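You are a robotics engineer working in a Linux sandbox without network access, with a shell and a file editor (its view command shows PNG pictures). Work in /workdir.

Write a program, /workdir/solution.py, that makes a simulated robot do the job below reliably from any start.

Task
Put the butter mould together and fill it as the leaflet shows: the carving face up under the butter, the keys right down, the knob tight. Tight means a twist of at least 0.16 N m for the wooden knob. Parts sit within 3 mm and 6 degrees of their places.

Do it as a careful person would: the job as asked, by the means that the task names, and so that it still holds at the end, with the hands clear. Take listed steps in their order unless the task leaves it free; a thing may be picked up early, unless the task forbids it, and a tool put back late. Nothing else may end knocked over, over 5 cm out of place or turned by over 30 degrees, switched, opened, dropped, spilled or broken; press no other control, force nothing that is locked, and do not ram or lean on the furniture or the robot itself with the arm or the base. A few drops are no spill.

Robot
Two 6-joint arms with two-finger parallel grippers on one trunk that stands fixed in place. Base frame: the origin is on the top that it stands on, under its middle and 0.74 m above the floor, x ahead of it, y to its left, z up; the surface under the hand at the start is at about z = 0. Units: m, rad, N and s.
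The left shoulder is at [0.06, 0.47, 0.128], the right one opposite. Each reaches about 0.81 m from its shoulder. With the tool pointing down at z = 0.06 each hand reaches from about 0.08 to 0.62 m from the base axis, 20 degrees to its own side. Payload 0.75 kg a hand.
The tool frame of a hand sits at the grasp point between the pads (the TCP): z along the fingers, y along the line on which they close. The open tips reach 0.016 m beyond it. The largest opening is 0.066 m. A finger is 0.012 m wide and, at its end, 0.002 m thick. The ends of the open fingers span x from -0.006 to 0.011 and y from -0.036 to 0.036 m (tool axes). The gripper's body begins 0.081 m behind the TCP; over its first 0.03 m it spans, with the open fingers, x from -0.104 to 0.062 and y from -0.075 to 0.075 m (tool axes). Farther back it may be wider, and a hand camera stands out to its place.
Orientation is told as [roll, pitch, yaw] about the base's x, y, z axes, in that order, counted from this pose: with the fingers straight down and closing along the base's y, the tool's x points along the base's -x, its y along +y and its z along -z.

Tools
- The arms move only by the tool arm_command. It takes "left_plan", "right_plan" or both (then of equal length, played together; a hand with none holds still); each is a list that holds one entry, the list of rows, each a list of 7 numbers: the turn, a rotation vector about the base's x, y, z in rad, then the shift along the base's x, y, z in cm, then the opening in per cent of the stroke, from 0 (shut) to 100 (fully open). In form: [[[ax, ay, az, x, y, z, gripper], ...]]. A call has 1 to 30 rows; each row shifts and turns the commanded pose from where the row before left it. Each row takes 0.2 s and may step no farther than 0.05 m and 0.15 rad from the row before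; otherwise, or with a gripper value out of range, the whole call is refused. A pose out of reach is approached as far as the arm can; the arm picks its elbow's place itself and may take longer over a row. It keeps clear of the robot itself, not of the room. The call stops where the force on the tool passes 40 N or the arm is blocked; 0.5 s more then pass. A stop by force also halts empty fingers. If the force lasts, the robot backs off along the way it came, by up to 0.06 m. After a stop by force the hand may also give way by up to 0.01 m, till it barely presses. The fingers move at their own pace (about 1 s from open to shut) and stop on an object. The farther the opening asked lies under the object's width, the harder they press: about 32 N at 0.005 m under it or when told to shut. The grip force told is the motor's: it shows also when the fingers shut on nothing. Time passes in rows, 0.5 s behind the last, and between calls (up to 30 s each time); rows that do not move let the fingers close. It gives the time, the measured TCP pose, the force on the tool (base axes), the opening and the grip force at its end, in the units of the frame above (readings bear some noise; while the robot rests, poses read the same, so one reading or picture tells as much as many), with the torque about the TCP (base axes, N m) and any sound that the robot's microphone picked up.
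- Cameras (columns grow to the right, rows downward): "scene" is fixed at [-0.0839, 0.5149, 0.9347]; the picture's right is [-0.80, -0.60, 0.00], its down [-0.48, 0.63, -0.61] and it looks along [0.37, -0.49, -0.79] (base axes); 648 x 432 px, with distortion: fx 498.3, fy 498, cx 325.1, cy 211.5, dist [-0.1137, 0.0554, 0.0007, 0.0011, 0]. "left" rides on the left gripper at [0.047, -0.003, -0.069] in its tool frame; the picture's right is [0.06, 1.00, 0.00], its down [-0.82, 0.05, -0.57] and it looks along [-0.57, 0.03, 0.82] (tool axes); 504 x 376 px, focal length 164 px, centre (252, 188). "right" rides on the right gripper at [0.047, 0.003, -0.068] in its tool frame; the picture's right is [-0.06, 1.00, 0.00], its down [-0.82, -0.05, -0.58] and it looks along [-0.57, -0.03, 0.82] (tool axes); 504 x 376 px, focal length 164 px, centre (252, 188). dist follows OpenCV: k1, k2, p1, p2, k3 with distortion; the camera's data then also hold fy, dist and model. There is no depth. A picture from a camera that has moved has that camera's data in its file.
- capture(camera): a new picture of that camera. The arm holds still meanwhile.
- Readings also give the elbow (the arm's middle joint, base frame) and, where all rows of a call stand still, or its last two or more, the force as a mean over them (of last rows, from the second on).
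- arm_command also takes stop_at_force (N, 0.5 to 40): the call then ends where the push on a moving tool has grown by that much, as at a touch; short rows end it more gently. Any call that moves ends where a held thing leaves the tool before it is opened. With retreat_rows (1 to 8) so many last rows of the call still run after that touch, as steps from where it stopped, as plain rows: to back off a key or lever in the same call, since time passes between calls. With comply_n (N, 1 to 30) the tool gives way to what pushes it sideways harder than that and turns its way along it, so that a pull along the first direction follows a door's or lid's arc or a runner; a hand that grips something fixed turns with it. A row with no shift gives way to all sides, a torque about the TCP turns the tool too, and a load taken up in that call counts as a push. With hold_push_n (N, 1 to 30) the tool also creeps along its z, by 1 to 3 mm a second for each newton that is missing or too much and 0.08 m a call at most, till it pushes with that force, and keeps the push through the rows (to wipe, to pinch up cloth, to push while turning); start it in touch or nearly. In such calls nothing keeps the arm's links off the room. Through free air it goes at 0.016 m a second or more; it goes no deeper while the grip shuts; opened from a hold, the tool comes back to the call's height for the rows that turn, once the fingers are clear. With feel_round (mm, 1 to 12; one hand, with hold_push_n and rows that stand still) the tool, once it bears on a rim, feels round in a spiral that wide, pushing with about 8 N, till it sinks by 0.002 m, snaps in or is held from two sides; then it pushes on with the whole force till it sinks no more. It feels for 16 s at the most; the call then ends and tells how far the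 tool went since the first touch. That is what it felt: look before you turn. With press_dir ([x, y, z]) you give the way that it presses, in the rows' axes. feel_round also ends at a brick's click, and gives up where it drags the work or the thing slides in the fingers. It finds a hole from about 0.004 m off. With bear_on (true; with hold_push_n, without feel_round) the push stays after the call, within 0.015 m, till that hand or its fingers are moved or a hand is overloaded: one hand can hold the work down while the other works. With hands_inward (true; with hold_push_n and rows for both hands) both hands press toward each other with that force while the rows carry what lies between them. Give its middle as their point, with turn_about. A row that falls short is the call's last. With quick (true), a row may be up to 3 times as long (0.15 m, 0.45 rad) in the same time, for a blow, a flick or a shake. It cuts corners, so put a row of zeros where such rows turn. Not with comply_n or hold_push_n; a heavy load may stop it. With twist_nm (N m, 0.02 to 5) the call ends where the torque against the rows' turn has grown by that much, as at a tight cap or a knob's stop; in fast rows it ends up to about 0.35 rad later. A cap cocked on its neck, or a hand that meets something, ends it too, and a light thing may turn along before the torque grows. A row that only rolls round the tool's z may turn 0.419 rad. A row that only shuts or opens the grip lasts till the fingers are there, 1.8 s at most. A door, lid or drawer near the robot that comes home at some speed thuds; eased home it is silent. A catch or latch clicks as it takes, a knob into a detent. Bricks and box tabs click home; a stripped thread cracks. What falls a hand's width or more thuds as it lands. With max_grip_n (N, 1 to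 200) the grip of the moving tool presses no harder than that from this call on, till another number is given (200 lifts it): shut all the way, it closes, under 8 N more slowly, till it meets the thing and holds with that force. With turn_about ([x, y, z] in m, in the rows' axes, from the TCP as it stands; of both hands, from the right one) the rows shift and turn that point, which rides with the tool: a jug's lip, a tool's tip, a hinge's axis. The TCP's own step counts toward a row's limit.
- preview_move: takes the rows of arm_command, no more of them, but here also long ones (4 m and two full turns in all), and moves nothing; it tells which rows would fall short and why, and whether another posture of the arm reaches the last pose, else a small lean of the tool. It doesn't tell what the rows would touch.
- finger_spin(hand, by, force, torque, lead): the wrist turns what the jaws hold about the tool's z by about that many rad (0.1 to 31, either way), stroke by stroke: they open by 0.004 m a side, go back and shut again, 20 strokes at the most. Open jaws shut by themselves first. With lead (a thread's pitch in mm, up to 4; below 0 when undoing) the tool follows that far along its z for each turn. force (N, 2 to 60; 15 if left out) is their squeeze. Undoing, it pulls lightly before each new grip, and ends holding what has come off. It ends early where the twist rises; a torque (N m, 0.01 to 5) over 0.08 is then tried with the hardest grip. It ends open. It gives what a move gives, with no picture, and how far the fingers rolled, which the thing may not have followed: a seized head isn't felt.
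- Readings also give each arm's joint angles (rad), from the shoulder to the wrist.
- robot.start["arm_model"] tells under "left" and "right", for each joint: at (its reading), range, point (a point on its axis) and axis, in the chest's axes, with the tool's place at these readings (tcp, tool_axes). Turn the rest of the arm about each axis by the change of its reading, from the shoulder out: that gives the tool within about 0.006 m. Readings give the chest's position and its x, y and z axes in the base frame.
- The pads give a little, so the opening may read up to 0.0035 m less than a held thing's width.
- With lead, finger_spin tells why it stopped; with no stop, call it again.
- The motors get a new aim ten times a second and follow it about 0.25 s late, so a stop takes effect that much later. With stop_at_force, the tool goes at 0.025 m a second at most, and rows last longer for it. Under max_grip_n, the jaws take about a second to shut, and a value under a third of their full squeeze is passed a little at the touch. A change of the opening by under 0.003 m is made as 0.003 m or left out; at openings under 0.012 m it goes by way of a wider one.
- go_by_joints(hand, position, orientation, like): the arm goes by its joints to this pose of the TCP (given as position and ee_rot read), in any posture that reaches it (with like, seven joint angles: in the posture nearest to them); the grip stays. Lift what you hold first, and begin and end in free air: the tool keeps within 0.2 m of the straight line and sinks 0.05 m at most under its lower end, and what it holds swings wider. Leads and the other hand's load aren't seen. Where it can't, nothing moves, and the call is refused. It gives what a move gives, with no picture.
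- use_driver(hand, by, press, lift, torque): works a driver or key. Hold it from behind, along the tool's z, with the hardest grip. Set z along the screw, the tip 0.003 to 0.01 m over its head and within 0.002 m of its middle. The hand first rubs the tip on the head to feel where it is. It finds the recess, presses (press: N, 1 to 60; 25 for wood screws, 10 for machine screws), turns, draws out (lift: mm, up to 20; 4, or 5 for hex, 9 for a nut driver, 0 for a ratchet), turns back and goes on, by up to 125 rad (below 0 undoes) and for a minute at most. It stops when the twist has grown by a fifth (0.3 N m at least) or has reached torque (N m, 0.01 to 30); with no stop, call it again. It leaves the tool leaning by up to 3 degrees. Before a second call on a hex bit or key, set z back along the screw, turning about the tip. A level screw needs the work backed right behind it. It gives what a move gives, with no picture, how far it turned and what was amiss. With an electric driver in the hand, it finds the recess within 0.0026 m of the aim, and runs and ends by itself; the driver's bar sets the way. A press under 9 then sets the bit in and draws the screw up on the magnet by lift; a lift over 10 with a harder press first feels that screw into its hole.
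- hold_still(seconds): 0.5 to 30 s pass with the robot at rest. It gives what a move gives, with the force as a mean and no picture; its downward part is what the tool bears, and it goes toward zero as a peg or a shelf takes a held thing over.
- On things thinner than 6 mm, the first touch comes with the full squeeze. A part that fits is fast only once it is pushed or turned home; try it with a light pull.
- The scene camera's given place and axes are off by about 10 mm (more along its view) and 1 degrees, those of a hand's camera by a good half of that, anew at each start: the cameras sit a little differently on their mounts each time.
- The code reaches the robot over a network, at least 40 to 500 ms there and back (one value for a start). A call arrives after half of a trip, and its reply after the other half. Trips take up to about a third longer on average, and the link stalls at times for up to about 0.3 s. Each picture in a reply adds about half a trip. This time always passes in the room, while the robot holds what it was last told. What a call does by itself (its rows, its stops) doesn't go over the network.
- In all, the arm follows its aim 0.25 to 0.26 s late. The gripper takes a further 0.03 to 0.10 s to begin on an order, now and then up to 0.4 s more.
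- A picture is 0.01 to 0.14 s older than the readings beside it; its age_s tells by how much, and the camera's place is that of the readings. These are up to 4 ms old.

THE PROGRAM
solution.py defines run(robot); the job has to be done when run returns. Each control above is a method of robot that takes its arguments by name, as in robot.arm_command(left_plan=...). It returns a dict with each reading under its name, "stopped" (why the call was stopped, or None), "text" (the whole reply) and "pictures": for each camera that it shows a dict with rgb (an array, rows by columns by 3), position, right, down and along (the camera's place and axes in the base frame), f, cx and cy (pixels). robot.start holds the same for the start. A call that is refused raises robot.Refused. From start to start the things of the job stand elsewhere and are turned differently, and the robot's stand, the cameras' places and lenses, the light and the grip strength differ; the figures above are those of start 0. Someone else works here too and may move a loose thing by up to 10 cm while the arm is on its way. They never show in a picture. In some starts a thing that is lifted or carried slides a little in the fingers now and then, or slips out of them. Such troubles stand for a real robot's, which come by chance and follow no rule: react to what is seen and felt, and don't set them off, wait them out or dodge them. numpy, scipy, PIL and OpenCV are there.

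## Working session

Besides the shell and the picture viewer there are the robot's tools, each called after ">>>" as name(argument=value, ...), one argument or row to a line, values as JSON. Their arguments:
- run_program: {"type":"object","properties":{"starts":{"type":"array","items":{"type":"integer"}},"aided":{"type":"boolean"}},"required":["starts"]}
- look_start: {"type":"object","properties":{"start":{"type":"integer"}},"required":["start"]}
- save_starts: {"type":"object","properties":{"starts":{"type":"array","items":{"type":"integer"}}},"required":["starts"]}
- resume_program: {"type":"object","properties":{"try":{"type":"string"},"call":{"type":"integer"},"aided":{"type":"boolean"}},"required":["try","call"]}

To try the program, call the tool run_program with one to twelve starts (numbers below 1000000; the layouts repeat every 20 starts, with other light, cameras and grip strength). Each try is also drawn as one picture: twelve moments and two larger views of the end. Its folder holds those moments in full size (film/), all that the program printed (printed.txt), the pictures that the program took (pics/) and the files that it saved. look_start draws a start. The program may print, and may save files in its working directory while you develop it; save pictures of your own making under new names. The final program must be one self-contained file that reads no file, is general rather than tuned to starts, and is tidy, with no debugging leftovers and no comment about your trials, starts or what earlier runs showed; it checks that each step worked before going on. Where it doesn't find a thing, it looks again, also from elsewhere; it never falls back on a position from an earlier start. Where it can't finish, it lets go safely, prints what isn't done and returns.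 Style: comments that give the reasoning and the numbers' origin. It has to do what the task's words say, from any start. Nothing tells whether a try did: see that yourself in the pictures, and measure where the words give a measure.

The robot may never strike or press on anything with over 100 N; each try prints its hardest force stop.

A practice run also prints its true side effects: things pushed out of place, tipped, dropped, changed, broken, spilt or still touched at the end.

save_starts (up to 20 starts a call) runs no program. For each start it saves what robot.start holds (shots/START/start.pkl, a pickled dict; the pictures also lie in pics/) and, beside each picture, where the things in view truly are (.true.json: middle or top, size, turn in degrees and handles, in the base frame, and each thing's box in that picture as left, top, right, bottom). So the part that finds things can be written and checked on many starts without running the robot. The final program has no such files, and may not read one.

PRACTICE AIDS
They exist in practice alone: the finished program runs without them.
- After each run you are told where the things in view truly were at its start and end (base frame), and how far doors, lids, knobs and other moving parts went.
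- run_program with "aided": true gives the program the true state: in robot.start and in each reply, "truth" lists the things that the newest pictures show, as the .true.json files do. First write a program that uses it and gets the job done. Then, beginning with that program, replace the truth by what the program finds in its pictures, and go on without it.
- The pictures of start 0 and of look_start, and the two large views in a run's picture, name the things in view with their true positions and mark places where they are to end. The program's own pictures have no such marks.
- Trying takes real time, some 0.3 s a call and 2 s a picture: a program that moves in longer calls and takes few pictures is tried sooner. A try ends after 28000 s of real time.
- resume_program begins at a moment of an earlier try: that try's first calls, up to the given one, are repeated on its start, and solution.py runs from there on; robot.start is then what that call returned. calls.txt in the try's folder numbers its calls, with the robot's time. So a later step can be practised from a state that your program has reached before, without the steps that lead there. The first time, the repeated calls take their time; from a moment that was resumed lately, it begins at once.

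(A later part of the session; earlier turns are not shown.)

```bash
cd /workdir; cat dev/g_hand.py dev/g_geom.py
```

```text
# ---------------------------------------------------------------- the arms

class Trouble(Exception):
    """A step has not worked."""


class Hand:
    """An arm with its gripper and camera. Its methods take true poses, not those that the robot tells.

    The told ones are off by several mm and degrees. Offsets of the six joints, of the arm's base and
    of the camera on its mount explain that to about 0.3 mm; they are learnt from every picture.
    """
    JOINT_DOUBT = np.diag(np.r_[np.array([2, 1, 1, 3, 2.5, 1.5]) * DEG, np.array([12, 12, 5]) * MM] ** 2)

    def __init__(self, robot, side):
        self.robot, self.side = robot, side
        self.sign = 1 if side == "left" else -1
        self.chain = Chain(robot.start, side)
        self.opening, self.parked = STROKE, False
        self.load, self.span = None, 0.0  # what it holds, and the width at which it took that
        self._read(robot.start)
        self.aim = self.q
        # The camera's told pose in the tool's frame, and what each picture gave for it.
        self.lens = inv(self.chain.forward(self.q)[0]) @ View(robot.start["pictures"][side]).told
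        self.lenses = [self.lens]
        self.forget()

    def forget(self):
        self.errors = np.zeros(15)  # joints, base, mount
        self.doubt = block_diag(self.JOINT_DOUBT, spread(7, 0.8))
        self.leftover = np.zeros(6)  # what the newest picture showed beyond the errors

    # ------------------------------------------------------------ where the hand is

    def _read(self, reply):
        told = pose(reply[self.side + "_position"],
                    Rotation.from_euler("xyz", reply[self.side + "_ee_rot"]).as_matrix() @ DOWN)
        # The joints' own readings are rounded more coarsely than the pose.
        self.q = self._joints(told, np.array(reply[self.side + "_joint angles"])[Chain.USED])
        self.width = reply[self.side + "_grip_width"]
        self.twist = -float(told[:3, 2] @ reply[self.side + "_wrist_torque"])  # against a clockwise turn

    def _joints(self, told, near):
        q = self.chain.inverse(told, near)
        return near if q is None else q

    def tool(self, q):
        return shifted(self.chain.forward(q + self.errors[:6])[0], self.errors[6:9])

    @property
    def T(self):
        return nudged(self.tool(self.q), self.leftover)

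    @property
    def mount(self):
        """The camera's true pose in the tool's frame."""
        return nudged(self.lens, self.errors[9:])

    @property
    def grasp(self):
        """The tool's pose in its load's frame."""
        return inv(self.load.local)

    def solve(self, T, near=None):
        """The joint readings at which the tool is at T, or None if the arm cannot work there."""
        target = shifted(nudged(T, -self.leftover), -self.errors[6:9])
        if near is None:
            out = target[:3, 3] - 0.2 * target[:3, 2] - self.chain.point[1]
            heading = np.arctan2(out[1], out[0])
            near = np.array([heading * self.chain.axis[0, 2], 0.2, 1.3, 0, 1.5, 0])
            twist = (inv(self.chain.forward(near)[0]) @ target)[:2, 0]
            near[5] = np.arctan2(twist[1], twist[0]) * np.sign(self.chain.axis[5] @ self.chain.tool[:3, 2])
        q = self.chain.inverse(target, near + self.errors[:6])
        if q is None:
            return None
        q = wrap(q - self.errors[:6])
        inside = np.all((q > self.chain.range[:, 0] + 0.03) & (q < self.chain.range[:, 1] - 0.03))
        # With the elbow or the wrist almost straight, small steps need large turns of the joints.
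        return q if inside and q[2] > 0.1 and q[4] > 0.1 else None

    def reach(self, T, near=None):
        q = self.solve(T, near)
        if q is None:
            raise Trouble(f"the {self.side} arm cannot reach {T[:3, 3].round(2)}")
        return q

    # ------------------------------------------------------------ moving

    def _call(self, control, **arguments):
        try:
            return getattr(self.robot, control)(**arguments)
        except self.robot.Refused as refusal:
            raise Trouble(f"the robot refused a call: {refusal}") from refusal

    def _send(self, rows, **options):
        rows = [[*map(float, row), float(100 * self.opening / STROKE)] for row in rows]
        for i in range(0, len(rows), 30):
            reply = self._call("arm_command", **{self.side + "_plan": [rows[i:i + 30]]}, **options)
            self._read(reply)
            if reply["stopped"]:
                self.aim = self.q
                raise Trouble(f"the {self.side} arm was {reply['stopped']}")
        if self.load and self.width < self.span - 4 * MM:
            raise Trouble(f"the {self.load.name} has slipped out")

    def _lead(self, q, way):
        """How far the joints' aims must be ahead for them to get to q, moving that way (-1 to 1).

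        Weight makes them sag and friction holds them back, the shoulder the more the farther the arm
        reaches out. The numbers (mrad) come from driving each joint to and fro in eight postures.
        """
        reach = -self.chain.forward(q)[1][2, 1]
        sag = np.array([2, -48 * reach, -4.5, 0.5, -3, 2])
        play = np.array([2, 5 + 27 * reach, 6.5, 3, 5, 2])
        return (sag + play * way) * 1e-3

    def _steer(self, aims, rest):
        """Gives the joints one aim after another. The rows of rest let the soft arm catch up."""
        rows = []
        for aim in aims:
            step = gap(self.chain.forward(aim)[0], self.chain.forward(self.aim)[0])
            parts = int(max(norm(step[:3]) / 0.048, norm(step[3:]) / 0.145)) + 1
            rows += [np.r_[step[3:], 100 * step[:3]] / parts] * parts
            self.aim = aim
        self.parked = False
        self._send(rows + [np.zeros(6)] * rest)

    def _follow(self, path, rest=3):
        aims, behind = [], self.q
        for q in path:
            way = np.clip((q - behind) / 0.004, -1, 1)
            behind = q - 0.004 * way
            aims.append(q + self._lead(q, way))
        self._steer(aims, rest)

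    def relax(self):
        """Takes the push off, slowly, so that the arm does not spring on when it lets go."""
        self._steer(np.linspace(self.aim, self.q + self._lead(self.q, 0), 6)[1:], 0)

    def sync(self):
        """Gives the arm an aim outright, in free air: rows only add to its aim, which it never tells."""
        aim = self.q + self._lead(self.q, 0)
        T = self.chain.forward(aim)[0]
        turn = Rotation.from_matrix(T[:3, :3] @ DOWN).as_euler("xyz")
        self._read(self._call("go_by_joints", hand=self.side, position=T[:3, 3].tolist(),
                              orientation=turn.tolist(), like=np.insert(aim, 2, 0).tolist()))
        self.aim = aim

    def _raised(self, q, height):
        """q with the shoulder lifted till gripper and load are that high; this never leaves the reach."""
        low = [*self.fingers(np.eye(4), self.opening, FINGERTIPS), Body(PALM, np.eye(4))]
        low += [Body(self.load.shape, self.load.local)] if self.load else []
        q, points = q.copy(), np.vstack([body.corners for body in low])
        for _ in range(3):
            q[1] += max(height - apply(self.tool(q), points)[:, 2].min(), 0) / self.chain.forward(q)[1][2, 1]
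        return q

    def travel(self, T, height, sink=True):
        """Rises to height, swings over joint by joint and sinks to T; the way up from both must be clear."""
        goal = self.reach(T)
        stops = [self.q, self._raised(self.q, height), self._raised(goal, height), goal][:3 + sink]
        path = []
        for leg, (a, b) in enumerate(zip(stops, stops[1:])):
            count = int(max(norm(gap(self.tool(a), self.tool(b))[:3]) / 0.025, np.abs(b - a).max() / 0.11)) + 2
            for share in (1 - np.cos(np.pi * np.arange(1, count + 1) / count)) / 2:
                if norm(b - a) > 1e-3:
                    q = a + share * (b - a)
                    path.append(self._raised(q, height) if leg == 1 else q)
        self._follow(path)

    def move(self, *poses, pace=0.008):
        """Goes straight from pose to pose, by about pace in each row; it ends within 1 to 2 mm."""
        path, here = [self.q], self.T
        for T in poses:
            step = gap(T, here)
            count = int(max(norm(step[:3]) / pace, norm(step[3:]) * 0.1 / pace)) + 1
            for i in range(count):
                path.append(self.reach(nudged(here, step * (i + 1) / count), path[-1]))
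            here = T
        self._follow(path[1:], rest=2)

    def grip(self, opening, **options):
        self.opening = min(opening, STROKE)
        self._send([np.zeros(6)] * 2, **options)

    def take(self, body, force):
        self.grip(0, max_grip_n=force)
        body.ride(self)
        body.local[1, 3] = 0  # the fingers have centred it
        self.load, self.span = body, self.width

    def hand_off(self, carrier=None):
        """Counts the load as resting on the carrier, or else on the table, and returns it."""
        body, self.load = self.load, None
        body.ride(carrier)
        return body

    # ------------------------------------------------------------ seeing

    @staticmethod
    def fingers(T, width, shapes=FINGERS):
        return [Body(shape, T @ pose(Y * s * width / 2)) for s, shape in zip((-1, 1), shapes)]

    def capture(self):
        view = View(self._call("capture", camera=self.side)["pictures"][self.side])
        self.lenses.append(inv(self.chain.forward(self.q)[0]) @ view.told)
        self.lens = nudged(self.lens, np.median([gap(T, self.lens) for T in self.lenses], axis=0))
        # The arm creeps on after a move, so the picture's own pose is the newer reading.
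        view.q = self.q = self._joints(view.told @ inv(self.lens), self.q)
        view.T, view.width = self.T @ self.mount, self.width
        self.mask(view)
        return view

    def mask(self, view, load=None):
        """Marks where the fingers and this load of theirs hide the room."""
        tool = view.T @ inv(self.mount)
        held = [Body(load.shape, tool @ load.local)] if load else []
        view.blind = view.covered(self.fingers(tool, view.width) + held)
        view.blind[318:] = True  # the fingers' carriage

    def find_mount(self, views):
        """Finds how the camera sits, from where it sees the open fingers."""
        # The room changes from picture to picture, so the brightest of each pixel leaves only them dark.
        grey = np.sort([v.rgb.mean(2) for v in views], axis=0)[-2].clip(0, 110)
        view = copy.copy(views[0])
        view.load(np.dstack([grey] * 3))
        view.T, doubt = self.lens, self.doubt[9:, 9:]
        tips = self.fingers(np.eye(4), view.width, FINGERTIPS)
        doubt = best_fit(view, doubt, [view], tips, 24, guesses=scatter(view.T, doubt, 7))[1]
        self.errors[9:], self.doubt[9:, 9:] = gap(view.T, self.lens), doubt + spread(0.4, 0.15)

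    def expect(self, view):
        """Puts the view where the errors say it is. Returns how it depends on them, and its covariance."""
        tool, J = self.chain.forward(view.q + self.errors[:6])
        view.T = shifted(tool, self.errors[6:9]) @ self.mount
        J[:3] += np.cross(J[3:].T, tool[:3, :3] @ self.mount[:3, 3]).T
        H = np.c_[J, np.eye(6, 3), np.kron(np.eye(2), tool[:3, :3])]
        return H, H @ self.doubt @ H.T + spread(0.5, 0.15)

    def learn(self, view, doubt):
        """Corrects the errors by the view's fitted pose, which has this covariance (a Kalman step)."""
        seen, mount = view.T, self.mount
        H, expected = self.expect(view)
        gain = self.doubt @ H.T @ np.linalg.inv(expected)
        self.errors = self.errors + gain @ gap(seen, view.T)
        self.doubt = self.doubt - gain @ (expected - doubt) @ gain.T
        # The errors drift with posture and load, so old pictures must slowly lose their say.
        self.doubt[:9, :9] += self.JOINT_DOUBT * 0.015 ** 2
        if self.load:  # it stays where the camera has seen it
            self.load.local = self.mount @ inv(mount) @ self.load.local
        view.T = seen
        self.trust(view)

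    def trust(self, view):
        """Takes the view's fitted pose as the truth for the moves that follow."""
        self.leftover = gap(view.T @ inv(self.mount), self.tool(view.q))
import contextlib
import copy
import itertools

import cv2
import numpy as np
from scipy.linalg import block_diag
from scipy.spatial import ConvexHull
from scipy.spatial.transform import Rotation

MM = 1e-3
DEG = np.pi / 180
X, Y, Z = np.eye(3)
DOWN = np.diag([-1.0, 1.0, -1.0])  # the tool's axes when its roll, pitch and yaw read zero


# ---------------------------------------------------------------- poses (4 x 4 matrices)

def rot(vector):
    return cv2.Rodrigues(np.asarray(vector, float))[0]


def rotvec(R):
    return Rotation.from_matrix(R).as_rotvec()


def pose(p=(0, 0, 0), R=None, yaw=0.0):
    T = np.eye(4)
    T[:3, :3] = rot(Z * yaw) if R is None else R
    T[:3, 3] = p
    return T


def inv(T):
    return pose(-T[:3, :3].T @ T[:3, 3], T[:3, :3].T)


def apply(T, points):
    return np.asarray(points) @ T[:3, :3].T + T[:3, 3]


def nudged(T, step):
    """T shifted by step[:3] and turned about its own origin by step[3:], in the outer axes."""
    return pose(T[:3, 3] + step[:3], rot(step[3:]) @ T[:3, :3])


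def shifted(T, d):
    return pose(T[:3, 3] + d, T[:3, :3])


def gap(A, B):
    """The step for which nudged(B, step) is A."""
    return np.r_[A[:3, 3] - B[:3, 3], rotvec(A[:3, :3] @ B[:3, :3].T)]


def yaw_of(T):
    return np.arctan2(T[1, 0], T[0, 0])


def wrap(angle, period=2 * np.pi):
    return (angle + period / 2) % period - period / 2


def first(items):
    return items[0]


def unit(v):
    return v / np.linalg.norm(v, axis=-1, keepdims=True)


def norm(v):
    return float(np.linalg.norm(v))


def spread(shift, turn, axes=np.eye(3), pivot=np.zeros(3)):
    """A pose's covariance from standard deviations in mm and degrees: one number, or one for each axis.

    The turns are about a point that lies at pivot from the pose's origin.
    """
    modes = np.kron(np.eye(2), axes)
    modes[:3, 3:] = np.cross(pivot, axes.T).T
    return modes * np.r_[np.ones(3) * shift * MM, np.ones(3) * turn * DEG] ** 2 @ modes.T


class Chain:
    """One arm's kinematics, from the model that the robot gives."""
    USED = [0, 1, 3, 4, 5, 6]  # the third of the seven listed joints has no travel

    def __init__(self, start, side):
        model = start["arm_model"][side]
        chest = np.array([0, 0, start["chest position"][2]])
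        self.at = np.array(model["at"])[self.USED]
        self.range = np.array(model["range"])[self.USED]
        self.point = np.array(model["point"])[self.USED] + chest
        self.axis = unit(np.array(model["axis"])[self.USED])
        axes = Rotation.from_matrix(np.array(model["tool_axes"]).T).as_matrix()
        self.tool = pose(model["tcp"] + chest, axes)

    def forward(self, q):
        """The tool's pose and its Jacobian (rows: shift, then turn)."""
        T, axes, points = np.eye(4), [], []
        for a, c, angle in zip(self.axis, self.point, q - self.at):
            axes.append(T[:3, :3] @ a)
            points.append(apply(T, c))
            R = rot(a * angle)
            T = T @ pose(c - R @ c, R)
        T = T @ self.tool
        return T, np.c_[np.cross(axes, T[:3, 3] - points), axes].T

    def inverse(self, T, q):
        """The joint angles near q that put the tool at T, or None."""
        for _ in range(25):
            now, J = self.forward(q)
            miss = gap(T, now)
            if norm(miss[:3]) < 1e-5 and norm(miss[3:]) < 1e-4:
                return q
            step = np.linalg.solve(J.T @ J + 1e-5 * np.eye(6), J.T @ miss)
            q = q + step * min(1.0, 0.35 / np.abs(step).max())
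        return None
```

```bash
cd /workdir; cat dev/g_shape.py dev/g_models.py dev/g_vision.py; cat dev/x_dev.py dev/lib.py dev/build.py dev/fm3.py
```

```text
# ---------------------------------------------------------------- shapes

def box(x, y, z):
    """The corners of a box, in mm; a single number stands for that much to either side."""
    spans = [(-s, s) if np.isscalar(s) else s for s in (x, y, z)]
    return np.array([[a, b, c] for a in spans[0] for b in spans[1] for c in spans[2]], float)


def slab(outline, half):
    """An outline of (x, z) points, drawn out along y."""
    return np.array([[x, y, z] for x, z in outline for y in (-half, half)], float)


def turned(profile, sides=24):
    """A turned piece from (radius, z) points."""
    angles = np.arange(sides) * 2 * np.pi / sides
    return np.array([[r * np.cos(a), r * np.sin(a), z] for r, z in profile for a in angles])


def rounded(x, y, radius, levels):
    """A plate with round corners; levels are (inset, z) pairs."""
    angles = np.linspace(0, np.pi / 2, 5)
    return np.array([[sx * (x - radius + (radius - inset) * np.cos(a)),
                      sy * (y - radius + (radius - inset) * np.sin(a)), z]
                     for inset, z in levels for sx in (-1, 1) for sy in (-1, 1) for a in angles])


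def rectangle(x, y, z):
    c = box(x, y, (z, z))[[0, 2, 6, 4]]
    return [(c[i], c[(i + 1) % 4]) for i in range(4)]


def oval(x, y, z, long, wide, angle):
    """The sides of a level ellipse with these half axes; the long one is turned from x by angle (degrees)."""
    t = np.arange(17) * np.pi / 8
    c = apply(pose((x, y, z), yaw=angle * DEG), np.c_[long * np.cos(t), wide * np.sin(t), 0 * t])
    return list(zip(c, c[1:]))


class Solid:
    """A convex piece: the points x with normal . x + offset <= 0 for all its faces."""

    def __init__(self, corners):
        self.hull = ConvexHull(corners)
        planes = np.unique(self.hull.equations.round(7), axis=0)
        self.normal, self.offset = planes[:, :3], planes[:, 3]
        self.centre = corners.mean(0)
        self.radius = np.linalg.norm(corners - self.centre, axis=1).max()

    def depth(self, points):
        """How far inside the points lie (below zero: at least that far outside)."""
        return -(points @ self.normal.T + self.offset).max(1)

    def edges(self):
        h = self.hull
        for i, neighbours in enumerate(h.neighbors):
            for k, j in enumerate(neighbours):
                if j > i and h.equations[i, :3] @ h.equations[j, :3] < 0.99999:
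                    a, b = h.points[np.delete(h.simplices[i], k)]
                    yield a, b, h.equations[i, :3], h.equations[j, :3]

    def hides(self, eye, points):
        """Which lines of sight pass through the piece, shrunk a little so that it spares its own edges."""
        ray = points - eye
        along = np.clip(ray @ (self.centre - eye) / (ray * ray).sum(1), 0, 1)
        near = np.linalg.norm(eye + along[:, None] * ray - self.centre, axis=1) < self.radius
        if near.any():
            slope = ray[near] @ self.normal.T + 1e-12
            cut = -(self.normal @ eye + self.offset + 0.1 * MM) / slope
            enter = np.where(slope < 0, cut, 0).max(1)
            leave = np.where(slope > 0, cut, 1).min(1)
            near[near] = np.maximum(enter, 0) < np.minimum(leave, 1)
        return near


class Shape:
    """A rigid thing made of convex pieces (mm), with a point on each mm of its edges.

    marks are edges that lie in an upward face: the rim of a shallow slot, a carving, a sheet of paper.
    """

    def __init__(self, *pieces, marks=()):
        self.solids = [Solid(p * MM) for p in pieces]
        self.corners = np.vstack(pieces) * MM
        self.centre = (self.corners.min(0) + self.corners.max(0)) / 2
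        self.radius = np.linalg.norm(self.corners - self.centre, axis=1).max()
        runs = [self._run(a * MM, b * MM, Z, Z, 1.0) for a, b in marks]
        for solid in self.solids:
            others = [s for s in self.solids if s is not solid]
            for a, b, n1, n2 in solid.edges():
                # Where faces meet at under 40 degrees, the edge shows only as an outline.
                run = self._run(a, b, n1, n2, float(n1 @ n2 < np.cos(40 * DEG)))
                # An edge is gone where another piece lies against one of its faces.
                free = np.ones(len(run), bool)
                for face, other_face in ((n1, n2), (n2, n1)):
                    probe = run[:, :3] + 0.05 * MM * (face - unit(other_face - face * (n1 @ n2)))
                    for other in others:
                        free &= other.depth(probe) < 0
                runs.append(run[free])
        table = np.vstack(runs)
        self.points, self.steps, self.n1, self.n2 = (table[:, i:i + 3] for i in (0, 3, 6, 9))
        self.crease = table[:, 12] > 0
        self.probes = np.vstack([self.points[::3], [s.centre for s in self.solids]])  # for collision tests

    @staticmethod
    def _run(a, b, n1, n2, crease):
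        count = max(1, round(norm(b - a) / MM))
        points = a + np.outer((np.arange(count) + 0.5) / count, b - a)
        return np.c_[points, np.tile(np.r_[(b - a) / count, n1, n2, crease], (count, 1))]

    def depth(self, points):
        return np.max([s.depth(points) for s in self.solids], axis=0)

    def hides(self, eye, points):
        hidden = np.zeros(len(points), bool)
        for solid in self.solids:
            hidden |= solid.hides(eye, points)
        return hidden


class Placed:
    """Something with a pose T in the base frame. If it rides on a carrier, it moves with that."""
    carrier = None

    @property
    def T(self):
        return self.carrier.T @ self.local if self.carrier else self.local

    @T.setter
    def T(self, T):
        self.local = inv(self.carrier.T) @ T if self.carrier else T

    def ride(self, carrier):
        self.carrier, self.T = carrier, self.T


class Body(Placed):
    def __init__(self, shape, T, name=""):
        self.shape, self.T, self.name = shape, T, name
        self.seat = None  # its place in the plinth's frame, once it has been put there
        self.score = 0.0  # its support in the newest picture
        self.grounded = False  # whether a hand keeps it pressed onto the plinth
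        self.fresh = False  # whether a hand has lifted it since it was last seen

    @property
    def corners(self):
        return apply(self.T, self.shape.corners)

    def hides(self, eye, points):
        back = inv(self.T)
        return self.shape.hides(apply(back, eye), apply(back, points))

    def depth(self, points):
        return self.shape.depth(apply(inv(self.T), points))


def clearance(a, b):
    """About how far apart two bodies are; below zero, how deep they run into each other."""
    apart = norm(apply(a.T, a.shape.centre) - apply(b.T, b.shape.centre)) - a.shape.radius - b.shape.radius
    if apart > 0.03:
        return apart
    return -max(p.depth(apply(q.T, q.shape.probes)).max() for p, q in ((a, b), (b, a)))


# ---------------------------------------------------------------- the kit
# Sizes in mm, measured in close pictures. Each part's origin is the middle of its underside,
# and its axes are those that it has in the finished mould, whose length runs along y.

SLOT_Y = 59.0
PLINTH = Shape(box(90, 110, (0, 22)),
               marks=[e for s in (-1, 1) for e in rectangle(28.6, (s * SLOT_Y - 9.6, s * SLOT_Y + 9.6), 22)])


def _end_board():
    pieces = [box(28, 9, (0, 70))]
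    for s in (-1, 1):
        z = (29, 50)
        pieces += [box((s * 28, s * 39), 9, z), box((s * 55, s * 64), 9, z),
                   box((s * 39, s * 55), (4, 9), z), box((s * 39, s * 55), (-9, -4), z)]
    return Shape(*pieces)


def _side_board():
    pieces = [box(6, 90, (0, 20)), box(6, 90, (43, 62)), box(6, 49.4, (20, 43))]
    return Shape(*pieces, *[box(6, (s * 68.6, s * 90), (20, 43)) for s in (-1, 1)])


END_BOARD, SIDE_BOARD = _end_board(), _side_board()
KEY = Shape(slab([(-7.2, 0), (0, 0), (3.5, 8.5), (3.5, 34.5), (-9.5, 34.5), (-9.5, 8.5)], 3.25),
            slab([(-9.5, 34.5), (9.5, 34.5), (9.5, 66.5), (8, 70), (4, 72), (-9.5, 72)], 3.25))
# The carving is a flower between two sprays of leaves; the block matches well only with that face up.
_PETALS = [oval(11.55 * np.cos(a * DEG), 11.55 * np.sin(a * DEG), 12, 7.5, 2.7, a) for a in range(0, 360, 45)]
_LEAVES = [oval(s * 5.55, e * y, 12, 5.75, 2.1, s * e * 50)
           for s in (-1, 1) for e in (-1, 1) for y in (26.15, 33.2, 40.2)]
BLOCK = Shape(box(27.3, 49.4, (0, 12)), marks=[side for cut in _PETALS + _LEAVES for side in cut])
BUTTER = Shape(rounded(25.5, 48, 5.5, [(5.5, 0), (1.6, 1.6), (0, 5.5), (0, 32.5), (1.6, 36.4), (5.5, 38)]))
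PRESSER = Shape(box(27, 49, (0, 12)), turned([(11, 12), (11, 32)]), turned([(3.6, 32), (3.6, 43.3)], 12))
KNOB = Shape(turned([(10.8, 0), (10.8, 8)]),
             turned([(10.8, 8), (17, 15), (17.9, 17), (17.9, 29), (16.9, 31), (14.8, 32.2), (7, 33)]))
NAMES = {END_BOARD: "end board", BLOCK: "carved block", SIDE_BOARD: "side board", KEY: "key",
         BUTTER: "butter", PRESSER: "presser", KNOB: "knob"}
# One tray holds the side boards between rails; the other has holders for the keys and a sheet of paper.
RAILS = [(-100, 70), (-15, 70)]
HOLDERS = [(-112.3, y) for y in (125.1, 65.1, 5.1, -54.9)]
_TRAY = rounded(165, 175, 10, [(0, 0), (0, 10)])
MOULD_TRAY = Shape(_TRAY, *[box((x + s * 6.5, x + s * 13), (y - 40, y + 40), (10, 22))
                            for x, y in RAILS for s in (-1, 1)])
BUTTER_TRAY = Shape(_TRAY, *[box((x - 15.2, x + 8.7), (y - 9.7, y + 9.7), (10, 32)) for x, y in HOLDERS],
                    marks=rectangle((-40, 45.7), (24.4, 150.5), 10))
LEAFLET = Shape(slab([(0, 0), (124, 265), (193, 0)], 210))
TRUNK = Body(Shape(turned([(55, 0), (55, 500)], 12)), np.eye(4))  # the robot's own post and its foot


# The gripper, in the tool's axes. The fingers were measured in the hands' pictures, with y counted
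# from their gripping faces; they lean inward and touch a thing only with the last few mm.
TIP = np.array([3.2, 0, 16.3]) * MM  # between the middles of the fingers' ends
STROKE = 66 * MM


def _fingers(*pieces):
    return [Shape(*[np.vstack(p) * [1, s, 1] for p in pieces]) for s in (-1, 1)]


_END = box((-1.7, 8.2), (0, 1.55), (16.3, 16.3))
FINGERTIPS = _fingers([_END, box((-18.3, 17.4), (4.5, 22.1), (-30, -30))])
FINGERS = _fingers([_END, box((-29, 23.4), (7.5, 35.4), (-60, -60))],
                   [box((-22, 21), (6, 27), (-40, -40)), box((-29, 26), (7, 45), (-47, -80))])
# The gripper's body as the robot's description gives it, and a 42 mm housing behind the camera's lens.
PALM = Shape(box((-104, 62), 75, (-160, -81)),
             slab([(64, -57), (30, -81), (43, -100), (77, -76)], 24))


# ---------------------------------------------------------------- fitting shapes to pictures

class View(Placed):
    """A hand camera's picture; T is the camera's pose (right, down, along), which fits refine."""

    def __init__(self, picture):
        self.f, self.centre = picture["f"], np.array([picture["cx"], picture["cy"]]) - 0.5
        axes = np.array([picture["right"], picture["down"], picture["along"]]).T
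        self.T = self.told = pose(picture["position"], Rotation.from_matrix(axes).as_matrix())
        self.load(np.asarray(picture["rgb"]))

    def load(self, rgb):
        self.rgb, self.size = rgb, np.array(rgb.shape[1::-1])
        self.blind = np.zeros(rgb.shape[:2], bool)  # where the fingers are
        # Wood on wood differs more in hue than in brightness, so the hue counts extra.
        mix = np.array([[1 / 3, 1 / 3, 1 / 3], [0.9, -0.9, 0], [0.45, 0.45, -0.9]], np.float32)
        colour = cv2.GaussianBlur(rgb.astype(np.float32) @ mix.T, (0, 0), 0.7)
        self.gx = cv2.Scharr(colour, cv2.CV_32F, 1, 0) / 32
        self.gy = cv2.Scharr(colour, cv2.CV_32F, 0, 1) / 32

    def project(self, points):
        local = (points - self.T[:3, 3]) @ self.T[:3, :3]
        depth = np.maximum(local[..., 2:], 1e-4)
        return self.f * local[..., :2] / depth + self.centre, local[..., 2]

    def rays(self, uv):
        return np.c_[(uv - self.centre) / self.f, np.ones(len(uv))] @ self.T[:3, :3].T

    def shows(self, uv, depth):
        inside = (uv > 3) & (uv < self.size - 4)
        inside = inside[..., 0] & inside[..., 1] & (depth > 0.015)
        pixel = np.where(inside[..., None], uv + 0.5, 0).astype(int)
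        return inside & ~self.blind[pixel[..., 1], pixel[..., 0]]

    def covered(self, bodies):
        """Which pixels look at one of these bodies, which are close to the camera."""
        v, u = np.mgrid[1:self.size[1]:3, 1:self.size[0]:3]
        eye, rays = self.T[:3, 3], self.rays(np.c_[u.ravel(), v.ravel()])
        hidden = np.any([body.hides(eye, eye + 0.3 * rays) for body in bodies], axis=0)
        hidden = cv2.resize(hidden.reshape(u.shape).astype(np.float32), tuple(self.size)) > 0.3
        return cv2.dilate(hidden.astype(np.uint8), np.ones((3, 3))) > 0

    def contrast(self, uv):
        """A function that tells, for the normals (nx, ny) of edges at these pixels, how clearly they show.

        That is the colour's slope across the edge, less a part of its slope along it.
        """
        where = uv.astype(np.float32)
        gx, gy = (cv2.remap(g, where, None, cv2.INTER_LINEAR) for g in (self.gx, self.gy))
        xx, xy, yy = (np.einsum("...c,...c", a, b) for a, b in ((gx, gx), (gx, gy), (gy, gy)))
        return lambda nx, ny: np.sqrt(np.maximum((xx - yy) * (nx * nx - ny * ny) + 4 * xy * nx * ny, 0)
                                      / (nx * nx + ny * ny + 1e-12))


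class Edges:
    """The edge points of a body that a view shows, about `spacing` pixels apart."""

    def __init__(self, view, body, others=(), spacing=2.5):
        self.view, self.body = view, body
        s, T, eye = body.shape, body.T, view.T[:3, 3]
        to_eye = apply(inv(T), eye) - s.points
        front1, front2 = (s.n1 * to_eye).sum(1) > 0, (s.n2 * to_eye).sum(1) > 0
        index = np.flatnonzero((front1 != front2) | (front1 & s.crease))
        uv, depth = view.project(apply(T, s.points[index]))
        step = view.project(apply(T, s.points[index] + s.steps[index]))[0] - uv
        shown = view.shows(uv, depth)
        length = np.cumsum(np.linalg.norm(step, axis=1) * shown)
        keep = np.flatnonzero(shown & (np.diff(np.floor(length / spacing), prepend=0) > 0))
        for other in (body, *others):
            if len(keep):
                keep = keep[~other.hides(eye, apply(T, s.points[index[keep]]))]
        self.index, self.uv = index[keep], uv[keep]
        self.local = s.points[self.index]
        self.normal = unit(step[keep] @ np.array([[0.0, 1], [-1, 0]]))
        self.outline = (front1 != front2)[self.index]

    def __len__(self):
        return len(self.index)

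    def search(self, reach):
        """Notes up to four places across each edge point where the picture has an edge."""
        offsets = np.arange(-reach - 1, reach + 1.1, 0.5)
        uv = self.uv[:, None] + offsets[:, None] * self.normal[:, None]
        c = self.view.contrast(uv)(self.normal[:, :1], self.normal[:, 1:])
< truncated lines 319-496 >
    return U(io.BytesIO(b)).load()
def rel(job, T):
    A = inv(job.plinth.T) @ T; R = A[:3, :3]
    if R[0, 0] < 0: R = R @ rot(Z * np.pi)
    return f'{A[:3, 3] / MM - [0, 0, 22]} {rotvec(R) / DEG}'
def wrap_method(cls, name, after, before=None):
    f = getattr(cls, name)
    def g(s, *a, **k):
        if before: before(s, *a, **k)
        try: r = f(s, *a, **k)
        except Trouble:
            if name in ('watch', 'check_loose'): after(s, None, *a, **k)
            raise
        after(s, r, *a, **k); return r
    setattr(cls, name, g)
def keep(job, hand, view, tag=''):
    B = job.bodies
    e = dict(rgb=view.rgb, T=view.T, told=view.told, q=view.q, f=view.f, blind=np.packbits(view.blind), side=hand.side, width=view.width, call=LOG['calls'], label=LOG['label'] + tag,
        bodies=[(b.shape, b.T, b.name) for b in B], seats=[b.seat for b in B], load=B.index(hand.load) if hand.load else None, hold=hand.load.local if hand.load else None, mount=hand.mount, lens=hand.lens, truth=LOG['truth'])
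    if LOG['views'] and LOG['views'][-1]['rgb'] is view.rgb: LOG['views'][-1] = e
    else: LOG['views'].append(e)
def _look(s, view, hand, *a):
    keep(s, hand, view); LOG['view'] = view
    o = f'look#{len(LOG["views"]) - 1} {view.score:.2f} left {hand.leftover * 1000}'
    if hand.load: o += f'\n      load {hand.load.score:.2f} at {rel(s, hand.load.T)} tips {apply(hand.grasp, TIP) / MM} {rotvec(hand.grasp[:3, :3] @ GRASPS[hand.load.shape].pose(np.sign(hand.load.local[0, 1]) * -1, 0)[:3, :3].T) / DEG}'
    note(o)
def _watch(s, view, hand):
    keep(s, hand, LOG['view']); o = f'\n      mould {s.plinth.score:.2f} at {gap(s.plinth.T, LOG.setdefault("plinth", s.plinth.T))[[0, 1, 5]] / [MM, MM, DEG]}'
    if hand.load: o += f'\n      now {rel(s, hand.load.T)}'
    for b in s.seated():
        if b.shape in (END_BOARD, KNOB, PRESSER) or not hand.load: o += f'\n      {b.name[:2]} {gap(b.local, b.seat) / np.repeat([MM, DEG], 3)}'
    LOG['lines'][-1] += o
def _loose(s, r, hand, body, *a):
    keep(s, hand, LOG['view']); LOG['lines'].append(f'      {body.name} {body.score:.2f} at {rel(s, body.T)}')
class Stop(Exception): pass
def install():
    global best_fit
    wrap_method(Bench, 'look', _look); wrap_method(Bench, 'watch', _watch); wrap_method(Bench, 'check_loose', _loose)
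    wrap_method(Bench, 'glance', lambda s, v, hand, *a: keep(s, hand, v, ' glance'))
    wrap_method(Bench, 'locate', lambda s, r, b, v, *a: note('locate', b.name, r, f'{b.score:.2f} at', rel(s, b.T), len(v)))
    wrap_method(Bench, 'map_table', lambda s, r, v: note('mapped', np.array([b.score for b in s.bodies]), np.array([[w.score for w in v[h]] for h in s.hands]).ravel(), 'leaflet', rel(s, s.leaflet.T)))
    wrap_method(Worker, 'plan', lambda s, r, hand, body, *a, **k: note('plan', hand.side, body.name, f'{r[0]:.2f}', r[1], None if r[2] is None else f'z {r[2][:3, 2]} x {r[2][:3, 0]}'))
    bf = best_fit
    def best_fit(item, doubt, views, bodies, reach, hiding=(), guesses=(), judge=support):
        if getattr(judge, '__name__', '') == 'judge' and len(guesses) < 8: return bf(item, doubt, views, bodies, reach, hiding, guesses, judge)
        T = item.T; b = judge(views, bodies, hiding) if judge is not support else 0
        r = bf(item, doubt, views, bodies, reach, hiding, guesses, judge)
        if isinstance(item, Body) and guesses: note('wide', NAMES.get(item.shape, item.name), f'{float(b):.2f} to {r[0]:.2f} at', gap(item.T, T) / np.repeat([MM, DEG], 3))
        return r
    def _thread(s, r):
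        note('thread', r, (s.held - s.stud)[:3, 3] / MM, [(t['name'].split()[0], t['centre']) for t in LOG['truth'] or [] if t['name'] in ('wooden knob', 'presser plate')])
    wrap_method(Job, 'takes_thread', _thread)
    wrap_method(Bench, 'confirm', lambda s, r, v, b: note('confirmed', b.name, f'{b.score:.2f} at n', len(matches(v, [b], s.others(b)))))
    def _mv(s, r, *T, n='', **k):
        p = s.load.local[:3, 3] if s.load else TIP; T = [t for t in T if np.ndim(t) == 2]
        note(n, s.side[0], 'off', (apply(s.T, p) - apply(T[-1], p)) / MM, gap(s.T, T[-1])[3:] / DEG, f'q2 {s.q[2]:.2f}', f'tw {s.twist:.2f} w {s.width / MM:.1f}')
    for n in ('travel', 'move'): wrap_method(Hand, n, lambda s, r, *T, n=n, **k: _mv(s, r, *T, n=n))
    def _relax(s, r): note('relax', s.side[0], (s.T - LOG['T'])[:3, 3] / MM)
    wrap_method(Hand, 'relax', _relax, lambda s: LOG.update(T=s.T))
    def _bring(s, r, *T, **k): LOG['lines'][-1] = LOG['lines'][-1].split(' move ')[0] + f' bring miss {r} now {rel(s, s.hand.load.T)} trim {s.trim / MM}'
    wrap_method(Worker, 'bring', _bring)
    wrap_method(Worker, 'enter', lambda s, r, *a, **k: note('entered', s.trim / MM))
    wrap_method(Hand, 'grip', lambda s, r, o, **k: note('grip', f'{o / MM:.0f} -> {s.width / MM:.1f}', LOG['reply'].get(s.side + '_grasp_force')))
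    advance = Job.advance
    def _advance(job):
        i = LOG['i']; LOG['i'] += 1; LOG['job'] = job
        LOG['label'] = 'survey' if not job.mapped else 'search' if job.lost else 'review' if not job.reviewed else NAMES[job.due()[0][0]] if job.due() else 'end'
        LOG['checks'][i] = (LOG['calls'], dumps(job)); LOG['steps'].append(f"{i}:{LOG['label'].split()[0]}@{LOG['calls']}")
        if i >= CFG.get('last', 999) or LOG['troubles'] > CFG.get('troubles', 6): raise Stop
        note('=====', i, LOG['label'])
        try: return advance(job)
        except Trouble as t:
            note('TROUBLE', t); LOG['troubles'] += 1; LOG['steps'].append('!'); raise
    Job.advance = _advance
_run = run
def run(robot):
    global Job
    install(); robot = Proxy(robot); LOG.update(i=0, checks={}, steps=[], troubles=0); cls = Job
    try:
        if CFG.get('resume'):
            old = pickle.load(open(f"/workdir/runs/{CFG['resume']}/checks.pkl", 'rb')); LOG['i'] = first = CFG['first']
            job = loads(old[first][1], robot); LOG['calls'] = old[first][0]
            LOG['checks'] = {k: v for k, v in old.items() if k < first}
            cls.__new__ = lambda c, *a: job; cls.__init__ = lambda s, r: None
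        if robot.start.get('truth'): _moved(robot.start['truth'])
        _run(robot)
    except Stop: pass
    except Exception:
        note(traceback.format_exc()); print(traceback.format_exc()[-600:])
    print(' '.join(LOG['steps']), f"t {LOG['t']:.0f} cpu {time.process_time():.0f}")
    open('log.txt', 'w').write('\n'.join(LOG['lines']) + '\n'); open('views.pkl', 'wb').write(dumps(LOG['views'])); pickle.dump(LOG['checks'], open('checks.pkl', 'wb'))
import pickle,sys,os
for _f in ('g_geom','g_shape','g_models','g_vision','g_hand','g_bench','g_job'):
  if os.path.exists(f'/workdir/dev/{_f}.py'):
    exec(compile(open(f'/workdir/dev/{_f}.py').read(),_f,'exec'))
from PIL import Image,ImageDraw
np.set_printoptions(linewidth=200,suppress=True,precision=2)
def truth_bodies(things):
    out=[]
    M={'mould plinth':PLINTH,'end board':END_BOARD,'side board':SIDE_BOARD,'walnut key':KEY,'carved block':BLOCK,'butter block':BUTTER,'presser plate':PRESSER,'wooden knob':KNOB,'mould board':MOULD_TRAY,'butter board':BUTTER_TRAY}
    for t in things:
        if t['name'] in M:
            c=t['centre'];out.append(Body(M[t['name']],pose([c[0],c[1],t['foot_top_z'][0]],yaw=(t['yaw']+90)*DEG),t['name']))
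    return out
def start_truth(s):
    import json
    return json.load(open(f'/workdir/shots/{s%20}/pics/000_scene.true.json'))['things']
def overlay(view,bodies,scale=2,crop=None,gamma=0.8,sp=2.5,blind=False):
    a=(255*(view.rgb/255.)**gamma).astype(np.uint8)
    if blind: a=np.where(view.blind[...,None],a//2+np.array([60,0,0],np.uint8),a)
    x0,y0,x1,y1=crop or (0,0,*view.size)
    im=Image.fromarray(a).crop((x0,y0,x1,y1)).resize((int((x1-x0)*scale),int((y1-y0)*scale)),Image.BICUBIC);d=ImageDraw.Draw(im)
    for b in bodies:
        e=Edges(view,b,[o for o in bodies if o is not b],sp)
        for (u,v) in (e.uv+0.5-[x0,y0])*scale: d.rectangle([u-0.5,v-0.5,u+0.5,v+0.5],fill=(0,255,255))
    return np.array(im)
def grid(ims,out='/workdir/pics/a.png',cols=2,labels=None):
    H=max(i.shape[0] for i in ims);W=max(i.shape[1] for i in ims)
    im=Image.new('RGB',(W*cols,H*((len(ims)+cols-1)//cols)))
    for i,a in enumerate(ims):
        p=Image.fromarray(a)
        if labels is not None: ImageDraw.Draw(p).text((4,4),str(labels[i]),fill=(255,255,0))
        im.paste(p,((i%cols)*W,(i//cols)*H))
    im.save(out)
def dark_mask(v):
    g=cv2.GaussianBlur(v.rgb,(0,0),1.5).astype(int)
    m=((g.max(2)<75)&(g[...,0]-g[...,2]<12))|(g.max(2)<35)
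    m=cv2.morphologyEx(m.astype(np.uint8),cv2.MORPH_OPEN,np.ones((7,7)))
    n,l=cv2.connectedComponents(m);keep=set(l[:,0])|set(l[:,-1])|set(l[-1]);keep.discard(0)
    return cv2.dilate(np.isin(l,list(keep)).astype(np.uint8),np.ones((7,7)))>0
def load_cams(runs=('007_start1','007_start15','007_start18')):
    out=[]
    for r in runs:
        P=pickle.load(open(f'/workdir/runs/{r}/cams.pkl','rb'));B=truth_bodies(start_truth(P['s']));V=[]
        for e in P['views']:
            v=View(e['pic']);v.T=e['T'];v.blind=dark_mask(v);v.hand=e['hand'];v.sharp=not(P['s']==18 and e['hand']=='left');V.append(v)
        out.append((B,V))
    return out
def ortho(items,o,a,b,ra,rb,px=6,top=6,lift=1.5,tick=10):
    """items: (view, body, all bodies); plane o+u*a+v*b in the body's frame (mm); seen from the side of a x b"""
    o,a,b=(np.array(t,float) for t in(o,a,b));n=np.cross(a,b)
    U,W=np.meshgrid(np.arange(ra[0],ra[1],1/px)+.5/px,np.arange(rb[1],rb[0],-1/px)-.5/px)
    L=(o+U[...,None]*a+W[...,None]*b)*MM;c=[]
    for v,body,B in items:
        cen=apply(body.T,L.mean((0,1)));d=v.T[:3,3]-cen;cs=unit(d)@body.T[:3,:3]@n
        uv,dep=v.project(apply(body.T,L[::20,::20].reshape(-1,3)))
        if cs>0.25 and v.sharp and v.shows(uv,dep).mean()>0.6: c.append((cs**0.8/norm(d),v,body,B))
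    c.sort(key=lambda t:-t[0]);acc=0;wt=1e-9
    for s,v,body,B in c[:top]:
        P=apply(body.T,L);uv,dep=v.project(P);im=cv2.remap(v.rgb.astype(np.float32),uv.astype(np.float32),None,cv2.INTER_CUBIC)
        w=v.shows(uv,dep).astype(np.float32);Ps=apply(body.T,L[::4,::4]+n*lift*MM);hid=np.zeros(Ps.shape[:2],bool)
        for ob in B:
            if ob.shape not in (MOULD_TRAY,BUTTER_TRAY) or body is ob: hid|=ob.hides(v.T[:3,3],Ps.reshape(-1,3)).reshape(hid.shape)
        w=w*(1.001-cv2.resize(hid.astype(np.float32),w.shape[::-1]))*s**4
        acc=acc+im*w[...,None];wt=wt+w
    im=np.clip(acc/wt[...,None],0,255);lo,hi=np.percentile(im,[0.5,99.5]);im=(255*np.clip((im-lo)/(hi-lo),0,1)**0.7).astype(np.uint8)
    p=Image.fromarray(im);d=ImageDraw.Draw(p)
    for u in range(int(np.ceil(ra[0]/tick))*tick,int(ra[1]),tick):
        d.text(((u-ra[0])*px+2,0),str(u),fill=(0,255,255))
        for w in range(int(np.ceil(rb[0]/tick))*tick,int(rb[1]),tick):
            x,y=(u-ra[0])*px,(rb[1]-w)*px;d.line([x-2,y,x+2,y],fill=(0,255,255));d.line([x,y-2,x,y+2],fill=(0,255,255));d.text((0,y-5),str(w),fill=(0,255,255))
    return np.array(p)
class Fake:
    def __init__(s,start): s.start=start
def fake(s): return Fake(pickle.load(open(f'/workdir/shots/{s%20}/start.pkl','rb')))
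def survey_data(run):
    P=pickle.load(open(f'/workdir/runs/{run}/log.pkl','rb'));H={s:Hand(Fake(P['start']),s) for s in('left','right')};V={'left':[],'right':[]}
    for e in P['log']:
        T=e['told'];v=View(dict(rgb=e['rgb'],f=e['f'],cx=252,cy=188,position=T[:3,3],right=T[:3,0],down=T[:3,1],along=T[:3,2]));v.q=e['q'];v.width=0.066;v.hand=H[e['side']];V[e['side']].append(v);H[e['side']].lenses=[e['lens']]
    return P,H,V
_src=open('/workdir/dev/x_dev.py').read()
exec(_src[_src.index('import pickle'):_src.index('def install')])
import glob
def rundir(run):
    run=str(run)
    return run if os.path.isdir(run) else (glob.glob(f'/workdir/runs/{run}')+glob.glob(f'/workdir/runs/{run}*'))[0]
def load_views(run):
    out=[]
    for e in loads(open(rundir(run)+'/views.pkl','rb').read()):
        T=e['told'];v=View(dict(rgb=e['rgb'],f=e['f'],cx=252,cy=188,position=T[:3,3],right=T[:3,0],down=T[:3,1],along=T[:3,2]))
        v.T=e['T'];v.q=e['q'];v.width=e['width'];v.e=e;v.blind=np.unpackbits(e['blind']).reshape(v.blind.shape)>0
        v.bodies=[Body(*b) for b in e['bodies']];v.score=1;out.append(v)
    return out
def load_job(run,i): return loads(pickle.load(open(rundir(run)+'/checks.pkl','rb'))[i][1])
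def finger_blind(v):
    h=Hand.__new__(Hand);h.lens=v.e['mount'];h.errors=np.zeros(15);h.mask(v)
def plot(series,w=640,h=260,title='',xy=False):
    im=Image.new('RGB',(w,h),'white');d=ImageDraw.Draw(im);cols=['red','blue','green','orange','purple','black']
    S=[(np.asarray(s[0],float),np.asarray(s[1],float)) if xy else (np.arange(len(s)),np.asarray(s,float)) for s in series]
    x0,x1=min(s[0].min() for s in S),max(s[0].max() for s in S);y0,y1=min(s[1].min() for s in S),max(s[1].max() for s in S)
    f=lambda x,y:(35+(x-x0)/(x1-x0+1e-9)*(w-45),h-15-(y-y0)/(y1-y0+1e-9)*(h-30))
    for y in np.linspace(y0,y1,5): d.line([f(x0,y),f(x1,y)],fill=(220,220,220));d.text((0,f(x0,y)[1]-5),f'{y:.1f}',fill='black')
    for x in np.linspace(x0,x1,5): d.text((f(x,y0)[0]-12,h-12),f'{x:.1f}',fill='black')
    for (x,y),c in zip(S,cols*5):
        P=[f(a,b) for a,b in zip(x,y)];d.line(P,fill=c)
        for p in P: d.rectangle([p[0]-1,p[1]-1,p[0]+1,p[1]+1],fill=c)
    d.text((50,0),title,fill='black');return np.array(im)
import sys,os,json
parts=['g_geom','g_shape','g_models','g_vision','g_hand','g_bench','g_job']
s=''.join(open(f'/workdir/dev/{p}.py').read() for p in parts if os.path.exists(f'/workdir/dev/{p}.py'))
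cfg={}
for a in sys.argv[1:]:
    if '=' in a:
        k,v=a.split('=');cfg[k]=int(v) if v.lstrip('-').isdigit() else v
    else: s+='\n\n'+open(f'/workdir/dev/{a}.py').read()
s=s.replace("CFG = json.load(open('/workdir/dev/cfg.json')) if os.path.exists('/workdir/dev/cfg.json') else {}",f'CFG = {cfg!r}')
open('/workdir/solution.py','w').write(s);compile(s,'solution.py','exec');print(s.count('\n'),'lines')
exec(open('/workdir/dev/lib.py').read())
D=pickle.load(open('/workdir/dev/mounts2.pkl','rb'))
tips=Hand.fingers(np.eye(4),0.066,FINGERTIPS)
def mk(grey,f): return View(dict(rgb=np.dstack([grey]*3),f=f,cx=252,cy=188,position=[0,0,0],right=X,down=Y,along=Z))
d=lambda A,B:norm(apply(inv(A),TIP)-apply(inv(B),TIP))/MM
seen=set();out=[]
for name,grey,lens,f in D:
    if name[4:] in seen: continue
    seen.add(name[4:]);row=[]
    for lo,reach in ((0,24),(0,48),(70,32)):
        v=mk(grey.clip(lo,110),f);R=[];doubt=spread(8,.8)
        for G in scatter(lens,doubt,24):
            v.T=lens;fit([v],tips,{v:doubt},reach,guess={v:G});R.append((support([v],tips),v.T))
        s,T=max(R,key=first);ok=[d(T,r[1])<1.5 for r in R];row.append((np.mean(ok),s-max([r[0] for r in R if d(T,r[1])>3]+[0]),T))
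    out.append([r[0] for r in row]+[r[1] for r in row]+[d(row[0][2],r[2]) for r in row[1:]])
    if min(out[-1][:3])<0.25 or max(out[-1][6:])>1.5: print(name,np.array(out[-1]))
out=np.array(out);print(out.min(0),np.median(out,0))
```

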